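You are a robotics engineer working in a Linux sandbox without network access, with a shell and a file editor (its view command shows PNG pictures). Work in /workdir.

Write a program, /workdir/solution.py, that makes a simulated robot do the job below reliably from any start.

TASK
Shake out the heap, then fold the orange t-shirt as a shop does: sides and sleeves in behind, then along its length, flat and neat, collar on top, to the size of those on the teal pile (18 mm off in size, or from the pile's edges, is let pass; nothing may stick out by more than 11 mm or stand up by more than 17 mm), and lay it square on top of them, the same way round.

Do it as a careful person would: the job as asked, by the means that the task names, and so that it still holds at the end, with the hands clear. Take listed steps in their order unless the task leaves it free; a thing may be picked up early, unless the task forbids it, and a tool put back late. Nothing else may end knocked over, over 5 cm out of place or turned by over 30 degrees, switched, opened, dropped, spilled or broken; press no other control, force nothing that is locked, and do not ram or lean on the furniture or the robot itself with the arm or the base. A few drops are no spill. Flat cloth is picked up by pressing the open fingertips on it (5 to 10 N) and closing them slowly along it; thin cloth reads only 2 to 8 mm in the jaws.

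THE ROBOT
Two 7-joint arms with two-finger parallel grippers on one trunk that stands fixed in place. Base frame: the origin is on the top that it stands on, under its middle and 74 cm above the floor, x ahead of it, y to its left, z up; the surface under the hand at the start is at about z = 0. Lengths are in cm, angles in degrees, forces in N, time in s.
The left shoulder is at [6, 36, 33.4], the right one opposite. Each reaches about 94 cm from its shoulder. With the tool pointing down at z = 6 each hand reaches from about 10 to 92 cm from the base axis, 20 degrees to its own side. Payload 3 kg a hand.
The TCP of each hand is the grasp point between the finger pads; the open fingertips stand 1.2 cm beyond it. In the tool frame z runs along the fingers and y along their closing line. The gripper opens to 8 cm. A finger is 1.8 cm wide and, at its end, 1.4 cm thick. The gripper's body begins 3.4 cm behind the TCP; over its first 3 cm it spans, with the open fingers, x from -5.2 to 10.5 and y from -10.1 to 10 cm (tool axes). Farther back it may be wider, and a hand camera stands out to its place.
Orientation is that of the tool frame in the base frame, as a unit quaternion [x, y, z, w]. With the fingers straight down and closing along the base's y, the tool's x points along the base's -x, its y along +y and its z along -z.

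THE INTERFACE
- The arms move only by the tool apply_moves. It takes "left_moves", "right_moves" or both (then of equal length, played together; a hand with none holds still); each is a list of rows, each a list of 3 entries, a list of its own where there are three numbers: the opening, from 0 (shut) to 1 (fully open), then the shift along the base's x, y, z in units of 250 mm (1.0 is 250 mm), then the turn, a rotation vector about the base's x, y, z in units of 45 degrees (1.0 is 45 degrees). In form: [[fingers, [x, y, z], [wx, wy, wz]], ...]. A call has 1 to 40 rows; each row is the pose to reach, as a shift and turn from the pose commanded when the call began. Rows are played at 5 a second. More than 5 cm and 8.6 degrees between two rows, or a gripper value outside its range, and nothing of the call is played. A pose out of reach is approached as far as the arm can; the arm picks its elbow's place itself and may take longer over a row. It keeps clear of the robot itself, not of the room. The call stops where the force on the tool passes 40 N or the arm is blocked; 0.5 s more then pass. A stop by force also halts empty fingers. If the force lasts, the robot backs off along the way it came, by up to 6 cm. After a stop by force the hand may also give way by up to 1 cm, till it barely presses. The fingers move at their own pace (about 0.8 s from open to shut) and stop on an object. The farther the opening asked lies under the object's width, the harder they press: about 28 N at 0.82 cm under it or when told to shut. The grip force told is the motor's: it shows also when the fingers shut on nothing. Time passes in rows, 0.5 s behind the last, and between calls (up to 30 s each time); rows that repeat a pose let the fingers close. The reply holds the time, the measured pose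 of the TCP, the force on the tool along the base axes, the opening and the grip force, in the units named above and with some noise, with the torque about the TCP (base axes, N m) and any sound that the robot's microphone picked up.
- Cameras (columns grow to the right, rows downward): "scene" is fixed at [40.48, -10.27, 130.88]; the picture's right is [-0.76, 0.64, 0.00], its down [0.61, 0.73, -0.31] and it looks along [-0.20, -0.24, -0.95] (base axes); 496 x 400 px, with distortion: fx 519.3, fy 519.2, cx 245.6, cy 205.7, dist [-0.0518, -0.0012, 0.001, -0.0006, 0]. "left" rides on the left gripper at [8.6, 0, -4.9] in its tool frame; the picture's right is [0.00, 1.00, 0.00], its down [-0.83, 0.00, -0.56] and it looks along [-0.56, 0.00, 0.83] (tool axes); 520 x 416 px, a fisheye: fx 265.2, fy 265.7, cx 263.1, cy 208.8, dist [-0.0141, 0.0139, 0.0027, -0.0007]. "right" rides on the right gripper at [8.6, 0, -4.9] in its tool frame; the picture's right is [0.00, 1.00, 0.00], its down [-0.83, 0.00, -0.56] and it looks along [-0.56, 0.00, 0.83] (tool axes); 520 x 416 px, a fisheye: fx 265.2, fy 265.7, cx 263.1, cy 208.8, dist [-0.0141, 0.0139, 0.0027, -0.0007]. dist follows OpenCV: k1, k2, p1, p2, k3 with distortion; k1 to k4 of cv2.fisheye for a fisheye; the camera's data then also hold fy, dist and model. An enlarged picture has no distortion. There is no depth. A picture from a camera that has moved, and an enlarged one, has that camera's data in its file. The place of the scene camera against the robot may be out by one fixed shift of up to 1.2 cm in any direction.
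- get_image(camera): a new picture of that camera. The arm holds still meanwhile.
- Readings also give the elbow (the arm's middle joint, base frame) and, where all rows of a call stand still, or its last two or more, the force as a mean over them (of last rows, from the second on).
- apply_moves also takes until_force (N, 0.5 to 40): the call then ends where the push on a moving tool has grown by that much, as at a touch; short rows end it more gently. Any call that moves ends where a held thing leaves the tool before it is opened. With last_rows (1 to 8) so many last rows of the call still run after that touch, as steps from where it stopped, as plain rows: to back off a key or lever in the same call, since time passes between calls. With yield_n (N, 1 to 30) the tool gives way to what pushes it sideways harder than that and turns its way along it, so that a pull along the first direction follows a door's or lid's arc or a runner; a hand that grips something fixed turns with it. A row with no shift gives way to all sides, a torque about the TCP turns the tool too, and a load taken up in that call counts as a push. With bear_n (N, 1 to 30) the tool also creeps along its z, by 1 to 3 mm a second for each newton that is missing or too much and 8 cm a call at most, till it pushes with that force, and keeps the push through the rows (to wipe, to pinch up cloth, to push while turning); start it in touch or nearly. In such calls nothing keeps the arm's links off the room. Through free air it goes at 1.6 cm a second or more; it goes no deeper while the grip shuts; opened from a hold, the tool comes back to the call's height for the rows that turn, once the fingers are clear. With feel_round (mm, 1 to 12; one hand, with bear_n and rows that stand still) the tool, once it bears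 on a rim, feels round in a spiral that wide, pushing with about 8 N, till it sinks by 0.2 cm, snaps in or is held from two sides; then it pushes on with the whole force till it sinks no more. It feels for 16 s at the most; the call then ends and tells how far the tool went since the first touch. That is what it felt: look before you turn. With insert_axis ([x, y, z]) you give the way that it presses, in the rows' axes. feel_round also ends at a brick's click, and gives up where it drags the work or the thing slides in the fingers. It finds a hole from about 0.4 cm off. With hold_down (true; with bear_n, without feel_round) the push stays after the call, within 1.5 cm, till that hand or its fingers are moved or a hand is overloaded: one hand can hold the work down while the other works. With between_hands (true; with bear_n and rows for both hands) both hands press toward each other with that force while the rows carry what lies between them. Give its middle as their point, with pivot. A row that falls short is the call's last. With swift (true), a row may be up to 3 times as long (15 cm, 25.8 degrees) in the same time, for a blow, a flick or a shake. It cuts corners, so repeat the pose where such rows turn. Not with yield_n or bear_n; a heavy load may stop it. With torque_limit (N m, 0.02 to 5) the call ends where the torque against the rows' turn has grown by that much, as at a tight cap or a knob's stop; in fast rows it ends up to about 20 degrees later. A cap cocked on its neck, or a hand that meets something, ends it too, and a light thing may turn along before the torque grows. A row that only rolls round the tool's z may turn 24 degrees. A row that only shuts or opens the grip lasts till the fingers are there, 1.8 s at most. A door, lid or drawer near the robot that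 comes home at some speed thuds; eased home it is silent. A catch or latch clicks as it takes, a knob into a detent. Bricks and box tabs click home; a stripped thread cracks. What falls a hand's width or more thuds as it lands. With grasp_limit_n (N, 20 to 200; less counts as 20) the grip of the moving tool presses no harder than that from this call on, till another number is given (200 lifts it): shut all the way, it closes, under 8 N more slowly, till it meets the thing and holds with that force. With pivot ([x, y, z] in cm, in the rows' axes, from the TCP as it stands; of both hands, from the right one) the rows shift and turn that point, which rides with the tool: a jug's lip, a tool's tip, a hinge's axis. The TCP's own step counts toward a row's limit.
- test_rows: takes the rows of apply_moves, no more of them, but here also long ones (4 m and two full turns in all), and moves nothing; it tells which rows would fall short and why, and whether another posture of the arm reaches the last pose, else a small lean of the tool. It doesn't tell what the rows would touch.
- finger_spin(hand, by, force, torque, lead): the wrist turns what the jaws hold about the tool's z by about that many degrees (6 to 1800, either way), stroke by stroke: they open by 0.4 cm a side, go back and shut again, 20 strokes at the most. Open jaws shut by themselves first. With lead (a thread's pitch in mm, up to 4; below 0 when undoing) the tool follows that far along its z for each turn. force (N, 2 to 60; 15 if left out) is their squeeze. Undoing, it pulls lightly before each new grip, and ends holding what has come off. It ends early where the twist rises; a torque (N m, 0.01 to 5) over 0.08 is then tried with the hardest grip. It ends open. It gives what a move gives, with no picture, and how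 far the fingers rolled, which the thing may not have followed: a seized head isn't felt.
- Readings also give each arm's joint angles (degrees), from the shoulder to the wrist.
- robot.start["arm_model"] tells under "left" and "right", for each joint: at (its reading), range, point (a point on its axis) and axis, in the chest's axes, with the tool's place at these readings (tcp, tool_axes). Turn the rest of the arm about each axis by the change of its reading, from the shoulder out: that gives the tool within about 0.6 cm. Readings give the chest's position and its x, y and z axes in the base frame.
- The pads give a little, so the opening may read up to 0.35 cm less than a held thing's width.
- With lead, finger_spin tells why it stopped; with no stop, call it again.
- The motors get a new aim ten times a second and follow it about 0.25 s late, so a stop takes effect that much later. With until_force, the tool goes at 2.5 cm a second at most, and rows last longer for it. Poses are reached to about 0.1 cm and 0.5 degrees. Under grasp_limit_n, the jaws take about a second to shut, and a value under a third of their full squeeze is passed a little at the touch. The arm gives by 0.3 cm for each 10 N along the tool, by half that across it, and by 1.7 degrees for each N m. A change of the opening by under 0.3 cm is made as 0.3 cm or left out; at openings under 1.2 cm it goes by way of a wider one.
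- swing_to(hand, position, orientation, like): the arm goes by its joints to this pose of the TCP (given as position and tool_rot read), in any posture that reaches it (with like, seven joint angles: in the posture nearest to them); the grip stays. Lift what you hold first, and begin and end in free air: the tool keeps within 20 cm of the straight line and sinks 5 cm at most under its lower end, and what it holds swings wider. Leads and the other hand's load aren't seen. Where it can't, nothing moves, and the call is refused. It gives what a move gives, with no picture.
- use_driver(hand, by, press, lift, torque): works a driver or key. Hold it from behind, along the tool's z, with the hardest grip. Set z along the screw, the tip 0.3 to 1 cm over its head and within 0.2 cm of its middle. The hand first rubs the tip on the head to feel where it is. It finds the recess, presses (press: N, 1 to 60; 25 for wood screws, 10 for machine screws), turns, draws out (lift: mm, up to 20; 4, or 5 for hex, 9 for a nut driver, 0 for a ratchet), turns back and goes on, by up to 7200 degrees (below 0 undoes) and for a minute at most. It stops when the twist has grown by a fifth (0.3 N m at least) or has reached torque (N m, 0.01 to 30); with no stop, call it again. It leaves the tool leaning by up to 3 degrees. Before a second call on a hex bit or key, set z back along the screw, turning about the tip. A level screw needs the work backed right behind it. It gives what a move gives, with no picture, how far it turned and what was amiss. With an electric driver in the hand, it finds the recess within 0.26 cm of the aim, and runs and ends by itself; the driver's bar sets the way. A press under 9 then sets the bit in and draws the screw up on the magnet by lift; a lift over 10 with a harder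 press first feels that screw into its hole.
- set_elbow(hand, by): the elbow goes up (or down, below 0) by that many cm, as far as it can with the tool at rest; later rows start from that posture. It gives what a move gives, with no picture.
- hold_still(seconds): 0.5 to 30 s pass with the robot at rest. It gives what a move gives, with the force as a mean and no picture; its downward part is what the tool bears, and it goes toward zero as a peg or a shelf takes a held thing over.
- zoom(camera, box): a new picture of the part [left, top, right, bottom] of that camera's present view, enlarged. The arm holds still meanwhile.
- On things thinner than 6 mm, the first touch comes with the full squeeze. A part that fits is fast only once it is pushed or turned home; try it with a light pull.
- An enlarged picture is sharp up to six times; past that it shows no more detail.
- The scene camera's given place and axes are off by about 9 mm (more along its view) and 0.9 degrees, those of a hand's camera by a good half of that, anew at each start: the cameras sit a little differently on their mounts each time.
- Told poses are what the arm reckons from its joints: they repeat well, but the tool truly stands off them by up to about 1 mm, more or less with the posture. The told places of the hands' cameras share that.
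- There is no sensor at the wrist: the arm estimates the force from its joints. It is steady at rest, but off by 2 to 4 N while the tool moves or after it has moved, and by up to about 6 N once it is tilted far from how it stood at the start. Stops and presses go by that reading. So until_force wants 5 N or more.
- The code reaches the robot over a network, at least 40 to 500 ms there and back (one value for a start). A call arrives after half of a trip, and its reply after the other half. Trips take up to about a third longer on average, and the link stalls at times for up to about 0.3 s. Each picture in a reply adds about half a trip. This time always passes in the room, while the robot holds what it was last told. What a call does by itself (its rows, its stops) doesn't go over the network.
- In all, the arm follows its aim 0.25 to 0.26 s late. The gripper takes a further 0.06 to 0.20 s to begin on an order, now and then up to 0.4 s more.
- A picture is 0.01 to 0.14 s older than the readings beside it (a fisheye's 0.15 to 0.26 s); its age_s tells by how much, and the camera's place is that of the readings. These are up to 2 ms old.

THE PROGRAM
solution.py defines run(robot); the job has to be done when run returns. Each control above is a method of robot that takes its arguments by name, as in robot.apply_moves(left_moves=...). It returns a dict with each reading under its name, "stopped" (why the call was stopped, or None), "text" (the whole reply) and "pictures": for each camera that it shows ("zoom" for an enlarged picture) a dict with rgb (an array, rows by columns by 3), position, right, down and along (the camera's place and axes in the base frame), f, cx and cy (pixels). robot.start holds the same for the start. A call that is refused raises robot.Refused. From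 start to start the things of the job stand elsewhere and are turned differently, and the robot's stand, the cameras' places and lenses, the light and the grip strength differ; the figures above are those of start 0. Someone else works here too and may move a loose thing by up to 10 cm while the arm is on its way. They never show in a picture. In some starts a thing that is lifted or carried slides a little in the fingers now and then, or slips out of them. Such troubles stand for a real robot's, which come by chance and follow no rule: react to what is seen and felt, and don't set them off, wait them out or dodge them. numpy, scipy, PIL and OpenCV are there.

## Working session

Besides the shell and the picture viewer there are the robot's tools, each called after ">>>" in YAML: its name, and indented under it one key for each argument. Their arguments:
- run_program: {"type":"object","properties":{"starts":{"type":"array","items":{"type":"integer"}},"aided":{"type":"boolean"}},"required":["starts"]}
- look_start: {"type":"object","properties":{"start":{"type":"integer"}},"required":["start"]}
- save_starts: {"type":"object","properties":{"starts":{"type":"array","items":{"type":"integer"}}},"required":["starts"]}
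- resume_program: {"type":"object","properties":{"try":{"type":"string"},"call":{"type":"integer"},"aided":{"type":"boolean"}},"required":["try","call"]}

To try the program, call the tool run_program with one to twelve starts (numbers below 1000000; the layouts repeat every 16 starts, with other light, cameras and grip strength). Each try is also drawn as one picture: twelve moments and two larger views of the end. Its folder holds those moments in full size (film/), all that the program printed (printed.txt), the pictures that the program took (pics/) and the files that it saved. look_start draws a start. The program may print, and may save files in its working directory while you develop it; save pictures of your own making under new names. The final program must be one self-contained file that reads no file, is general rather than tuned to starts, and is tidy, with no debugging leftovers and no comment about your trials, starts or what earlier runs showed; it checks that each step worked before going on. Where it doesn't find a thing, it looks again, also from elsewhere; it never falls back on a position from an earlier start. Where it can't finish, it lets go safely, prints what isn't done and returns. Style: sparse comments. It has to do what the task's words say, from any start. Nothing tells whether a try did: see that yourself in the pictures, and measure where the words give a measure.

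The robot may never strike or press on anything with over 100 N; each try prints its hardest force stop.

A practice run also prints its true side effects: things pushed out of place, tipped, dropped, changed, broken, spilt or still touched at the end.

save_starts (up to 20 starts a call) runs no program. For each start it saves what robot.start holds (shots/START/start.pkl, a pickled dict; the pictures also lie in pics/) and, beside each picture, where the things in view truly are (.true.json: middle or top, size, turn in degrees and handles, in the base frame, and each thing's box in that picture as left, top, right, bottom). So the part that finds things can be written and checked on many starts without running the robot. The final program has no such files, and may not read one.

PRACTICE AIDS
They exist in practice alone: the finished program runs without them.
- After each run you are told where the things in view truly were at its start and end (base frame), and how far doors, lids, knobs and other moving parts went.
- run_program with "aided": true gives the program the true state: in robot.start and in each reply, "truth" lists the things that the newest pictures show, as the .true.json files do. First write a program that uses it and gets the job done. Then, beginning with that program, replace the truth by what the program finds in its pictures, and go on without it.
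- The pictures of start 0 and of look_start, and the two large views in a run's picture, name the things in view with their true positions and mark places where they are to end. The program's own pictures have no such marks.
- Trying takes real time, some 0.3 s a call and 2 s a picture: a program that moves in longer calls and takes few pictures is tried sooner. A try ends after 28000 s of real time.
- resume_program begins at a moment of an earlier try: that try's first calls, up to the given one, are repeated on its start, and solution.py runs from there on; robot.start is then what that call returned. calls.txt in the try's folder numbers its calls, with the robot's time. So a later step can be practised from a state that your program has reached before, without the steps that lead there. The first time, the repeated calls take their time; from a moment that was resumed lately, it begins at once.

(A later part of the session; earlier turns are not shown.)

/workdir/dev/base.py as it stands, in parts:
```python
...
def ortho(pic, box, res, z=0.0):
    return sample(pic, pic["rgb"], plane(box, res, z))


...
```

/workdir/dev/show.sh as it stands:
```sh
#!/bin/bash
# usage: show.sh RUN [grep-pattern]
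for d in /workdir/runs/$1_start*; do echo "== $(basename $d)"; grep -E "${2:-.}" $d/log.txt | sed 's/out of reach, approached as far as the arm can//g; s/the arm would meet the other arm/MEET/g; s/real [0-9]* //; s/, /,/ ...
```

```bash
cd /workdir/dev; cat end.py; python end.py 4 470 '045_*'; ./show.sh 045 '^(bundle|END|held)' 200 | paste - - - - | cut -c1-420 | head -14
```

```text
"""end.py NCOLS PX RUNGLOB [packet]: last stereo pair in the pile's frame."""
import sys,re; sys.path.insert(0,'/workdir/dev')
from viz import *
from base import *
from relief import pairs, centre_of
M=np.c_[[0,1,0],[-0.826,0,-0.564],[-0.564,0,0.826]]
def fix(p,d):
    R=np.c_[p['right'],p['down'],p['along']]@M.T
    return dict(p,position=p['position']+R@np.array(d))
def frame(c,yaw,z,half=15,res=0.06):
    a=np.array([np.cos(np.radians(yaw)),np.sin(np.radians(yaw))]); s=np.array([-a[1],a[0]])
    A,S=np.meshgrid(np.arange(-half,half,res),np.arange(-half,half,res),indexing='ij')
    xy=c+A[...,None]*a+S[...,None]*s
    return np.dstack([xy,np.full_like(A,z)]),a,s
def relief(a,b,P,ax,res):
    def grey(p):
        g=sample(p,p['rgb'],P).astype(np.float32).sum(2); g=np.log(g+10)
        g=cv2.GaussianBlur(g,(0,0),0.7)-cv2.GaussianBlur(g,(0,0),6); g/=np.sqrt(cv2.GaussianBlur(g*g,(0,0),8))+0.004
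        return np.clip(128+45*g,0,255).astype(np.uint8)
    dis=cv2.DISOpticalFlow_create(cv2.DISOPTICAL_FLOW_PRESET_MEDIUM); dis.setFinestScale(0); dis.setPatchSize(12); dis.setPatchStride(3)
    flow=dis.calc(grey(a),grey(b),None)[...,::-1]*res@np.array(ax)
    z=P[0,0,2]; B=(b['position']-a['position'])[:2]; n=np.linalg.norm(B); d=-(flow@B)/n; H=a['position'][2]-z
    return z+H*d/(n+d)
def nums(l): return [float(x) for x in re.findall(r'-?\d+\.?\d*',l)]
def draw(run,px,packet):
    L=open(run+'/log.txt').read().split('\n')
    m=[l for l in L if l.startswith('mount left [')]; d=np.array(nums(m[-1]))/10 if m else np.zeros(3)
    PP=[p for p in pairs(run) if (centre_of(p[1],2)[1]<3)!=packet]
    if not PP: return
    n,a,b=PP[-1]; a,b=fix(a,d),fix(b,d); res=0.06
    if packet:
        v=nums([l for l in L if l.startswith('bundle')][-1]); yaw=v[3]+180; c=np.array(v[4:6])-12*np.array([np.cos(np.radians(yaw)),np.sin(np.radians(yaw))]); z0=0; size=(23.1,20.6)
    else:
        v=nums([l for l in L if l.startswith('pile [')][-1]); c=np.array(v[:2]); yaw=v[4]-90; z0=4.1; size=(max(v[2:4]),min(v[2:4]))
    P,ax,s=frame(c,yaw,z0+1.4)
    h=relief(a,b,P,(ax,s),res); im=sample(a,a['rgb'],P)
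    lg=np.log(cv2.GaussianBlur(im.astype(np.float32),(0,0),1)+3); hue=lg[...,0]-lg[...,1]
    mid=hue[200:300,200:300].mean(); mask=biggest(ndimage.binary_opening(hue>mid-0.17,iterations=3)); mask=ndimage.binary_fill_holes(mask)
    I,J=np.nonzero(mask); A,S=I*res-15,J*res-15
    inner=ndimage.binary_erosion(mask,iterations=10); hs=cv2.medianBlur(h.astype(np.float32),5)[inner]
    T=[l for l in L if 'truth' in l]; top=T[-1].split()[-1] if T and not packet else ''
    txt=['len %.1f (%.1f..%.1f) wid %.1f (%.1f..%.1f)'%(np.ptp(A),A.min(),A.max(),np.ptp(S),S.min(),S.max()),'h50 %.1f h90 %.1f h99.5 %.1f top %s'%(*np.percentile(hs,[50,90,99.5]),top)]
    print(run.split('/')[-1],*txt,'pile',size)
    col=cv2.applyColorMap(np.clip((h-z0)/5*255,0,255).astype(np.uint8),cv2.COLORMAP_TURBO); col[~mask]//=4
    im=np.ascontiguousarray(np.clip(im*(105/np.median(im[mask][:,0])*1.3),0,255).astype(np.uint8)[...,::-1])
    for g,colr in ((0,(0,255,0)),(1.1,(0,255,255))):
        p=[int((15+k*(size[i]/2+g))/res) for k in(-1,1) for i in (1,0)]; cv2.rectangle(im,p[:2],p[2:],colr,1)
    out=cv2.resize(np.hstack([im,col]),(2*px,px),interpolation=cv2.INTER_AREA)
    cv2.putText(out,run.split('/')[-1],(3,px-4),0,0.42,(255,255,255),1)
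    for k,t in enumerate(txt): cv2.putText(out,t,(px-20,11+k*(px-15)),0,0.38,(255,255,255),1)
    return out
if __name__=='__main__':
    ims=[draw(d,int(sys.argv[2]),k) for d in sorted(glob.glob('/workdir/runs/'+sys.argv[3]),key=lambda d:(d.split('_')[0],int(d.split('start')[1]))) for k in ((True,False) if len(sys.argv)>4 else (False,))]
    cv2.imwrite('/workdir/pics/a.png',tile([i for i in ims if i is not None],int(sys.argv[1])))
045_start44 len 24.4 (-12.1..12.3) wid 21.8 (-11.6..10.2) h50 6.9 h90 7.5 h99.5 7.9 top 7.6 pile (23.4, 21.2)
045_start45 len 24.2 (-11.9..12.3) wid 20.5 (-10.1..10.4) h50 7.6 h90 8.3 h99.5 8.6 top 4.3 pile (23.5, 21.2)
045_start46 len 24.1 (-12.3..11.8) wid 21.5 (-11.5..10.1) h50 6.6 h90 7.4 h99.5 8.0 top 7.5 pile (23.4, 20.8)
045_start48 len 24.1 (-11.6..12.5) wid 22.5 (-11.2..11.3) h50 6.9 h90 9.6 h99.5 10.6 top 10.2 pile (23.5, 21.0)
045_start49 len 23.9 (-11.3..12.7) wid 21.5 (-11.3..10.2) h50 6.6 h90 7.5 h99.5 7.9 top 7.9 pile (23.4, 21.0)
045_start50 len 23.8 (-11.6..12.2) wid 20.6 (-10.6..10.0) h50 7.5 h90 8.3 h99.5 8.8 top 3.8 pile (23.4, 21.1)
045_start51 len 23.0 (-10.3..12.7) wid 20.8 (-10.5..10.3) h50 7.5 h90 8.5 h99.5 9.1 top 4.5 pile (23.2, 20.8)
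045_start52 len 23.8 (-11.9..11.9) wid 20.9 (-10.9..10.0) h50 7.0 h90 7.7 h99.5 8.3 top 8.5 pile (23.5, 21.1)
045_start54 len 24.5 (-12.1..12.4) wid 21.3 (-10.3..11.0) h50 7.3 h90 7.8 h99.5 8.1 top 7.8 pile (23.4, 21.0)
045_start57 len 24.6 (-12.4..12.2) wid 21.4 (-10.6..10.8) h50 7.1 h90 8.5 h99.5 9.7 top 9.4 pile (23.5, 21.0)
== 045_start43	== 045_start44	held {'left': array([-7.57817508, 4.21544582]),'right': array([7.57817508,3.98754742])}	bundle 21.58 20.22 23.43 96.99 [39.5,6.2] usual [0.1,10.4,22.8,10.4] most [0.2,10.7,23.5,10.8]
END usual [12.0,9.4,11.1,11.4] most [12.1,9.8,12.1,12.1] h50 6.92 max 8.42 neck 1.0	END usual [12.0,9.7,11.1,11.6] most [12.1,9.9,11.9,11.8] h50 6.93 max 7.97 neck 1.0	== 045_start45	held {'left': array([-7.35417193, 3.79374675]),'right': array([7.35417193,3.71012117])}
bundle 20.0 19.58 21.96 98.42 [38.2,6.0] usual [0.1,9.9,21.7,9.9] most [0.4,10.1,22.1,10.2]	END usual [12.1,9.3,10.7,10.4] most [12.3,9.9,11.6,10.5] h50 7.57 max 8.69 neck 1.0	== 045_start46	held {'left': array([-7.56293388, 3.45782925]),'right': array([7.56293388,4.26724226])}
bundle 20.78 20.4 23.57 100.37 [39.6,4.6] usual [0.2,10.3,22.7,10.3] most [0.4,10.4,23.7,10.6]	END usual [11.4,9.3,11.8,11.5] most [11.4,9.9,12.6,11.9] h50 7.16 max 8.55 neck 1.0	END usual [11.4,9.7,11.7,11.5] most [11.6,10.1,12.4,11.7] h50 6.63 max 7.82 neck 1.0	== 045_start48
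held {'left': array([-7.49121862, 4.99182358]),'right': array([7.49121862,3.19996086])}	bundle 20.62 23.24 22.64 95.47 [41.4,6.1] usual [0.3,10.8,22.0,10.8] most [1.0,11.6,22.7,12.2]	END usual [11.8,10.2,11.1,11.2] most [12.3,11.2,11.7,11.9] h50 6.88 max 10.6 neck 1.0	== 045_start49
held {'left': array([-7.83234342, 4.45711506]),'right': array([7.83234342,4.23064167])}	bundle 20.98 20.46 22.65 94.34 [38.1,7.6] usual [0.2,10.3,22.3,10.4] most [0.5,10.8,22.7,10.9]	END usual [12.3,9.3,10.6,11.0] most [12.6,10.2,11.3,11.7] h50 7.24 max 9.28 neck 1.0	END usual [12.4,9.8,10.5,11.4] most [12.6,10.0,11.2,11.5] h50 6.64 max 7.98 neck 1.0
== 045_start50	held {'left': array([-6.88993841, 2.90359459]),'right': array([6.88993841,4.43823032])}	bundle 20.38 19.28 23.47 92.12 [36.5,6.2] usual [0.1,9.9,22.1,9.8] most [0.3,10.1,23.6,10.1]	END usual [11.8,9.1,10.5,10.5] most [12.1,9.5,11.6,11.0] h50 7.45 max 8.84 neck 0.95
== 045_start51	held {'left': array([-8.04832515, 5.17025965]),'right': array([8.04832515,6.42398602])}	bundle 20.22 18.7 21.37 96.48 [38.2,5.2] usual [0.1,9.7,21.0,9.9] most [0.3,10.2,21.5,10.3]	END usual [12.3,9.3,9.5,10.1] most [12.5,9.9,10.1,10.5] h50 7.49 max 9.06 neck 0.94
== 045_start52	held {'left': array([-7.70236098, 4.57099559]),'right': array([7.70236098,3.98467825])}	bundle 19.74 19.61 22.73 95.26 [38.6,6.1] usual [0.1,9.8,22.3,9.9] most [0.2,10.1,22.8,10.1]	END usual [11.8,9.2,11.3,10.5] most [11.9,9.6,11.8,11.0] h50 6.96 max 8.26 neck 1.0
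== 045_start53	held {'left': array([-8.06533864, 5.71675436]),'right': array([8.06533864,3.83033932])}	bundle 21.97 20.24 21.64 93.3 [40.0,8.0] usual [0.2,10.4,21.1,10.4] most [0.6,11.0,21.7,11.0]	== 045_start54
held {'left': array([-7.78064858, 4.57493139]),'right': array([7.78064858,4.4162272 ])}	bundle 20.76 19.99 22.72 98.24 [38.4,9.7] usual [0.1,10.2,21.9,10.2] most [0.2,10.3,22.8,10.7]	END usual [11.9,10.2,11.2,9.9] most [12.0,10.7,12.0,10.7] h50 7.37 max 8.7 neck 0.91	END usual [12.0,10.5,11.2,10.0] most [12.2,10.8,12.0,10.5] h50 7.24 max 8.09 neck 0.94
== 045_start57	held {'left': array([-7.66468719, 4.41745474]),'right': array([7.66468719,3.61576014])}	bundle 19.94 20.3 22.66 102.16 [40.3,8.8] usual [0.1,10.1,22.2,10.1] most [0.2,10.6,22.8,10.5]	END usual [12.0,10.2,11.4,10.7] most [12.1,10.6,12.4,11.1] h50 7.07 max 9.76 neck 1.0
```

View /workdir/pics/a.png

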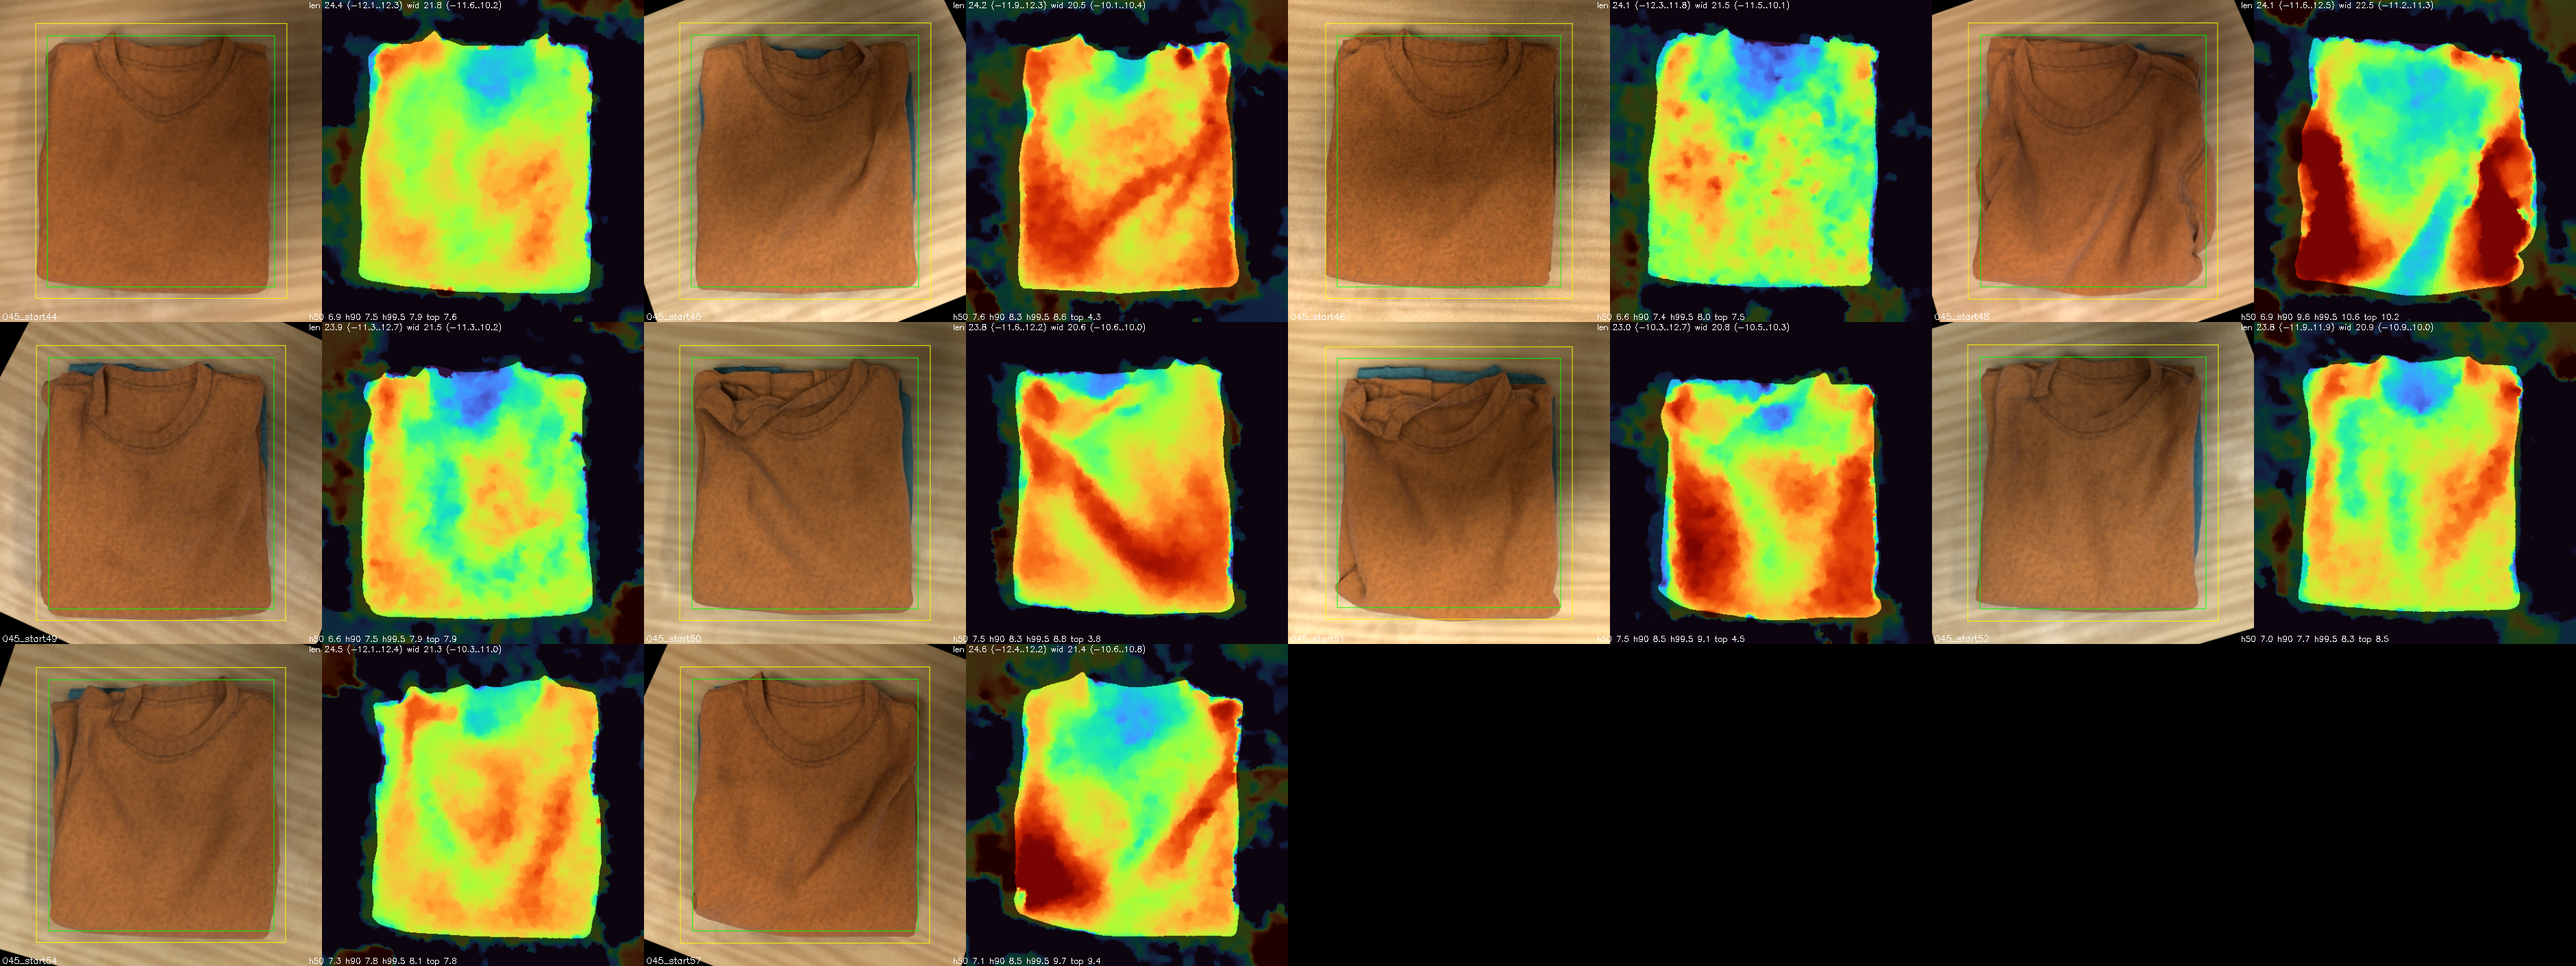

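```bash
cd /workdir/dev; cat > /tmp/h.py <<'E'
import json,sys
from PIL import Image
exec(open('/workdir/dev/base.py').read())
def load(p):
    d=json.load(open(p+'.json')); d={k:(np.array(v) if isinstance(v,list) else v) for k,v in d.items()}; d['rgb']=np.array(Image.open(p+'.png').convert('RGB')); return d
P='/workdir/runs/046_start45/pics/'
ims=[]
for n in ('122_left','138_left','142_left','145_left','123_right','139_right','143_right','146_right'):
    im=ortho(load(P+n),(22,50,0,34),0.06,0.6).copy()
    for y in range(0,34,2): cv2.line(im,(int(y/0.06),0),(int(y/0.06),im.shape[0]),(0,255,0) if y%10==0 else (0,90,0),1)
    cv2.putText(im,n,(4,14),0,0.5,(255,255,255),1); ims.append(im[...,::-1])
cv2.imwrite('/workdir/pics/a.png',np.vstack([np.hstack(ims[:4]),np.hstack(ims[4:])]))
E
python /tmp/h.py
```

```text
(no output)
```

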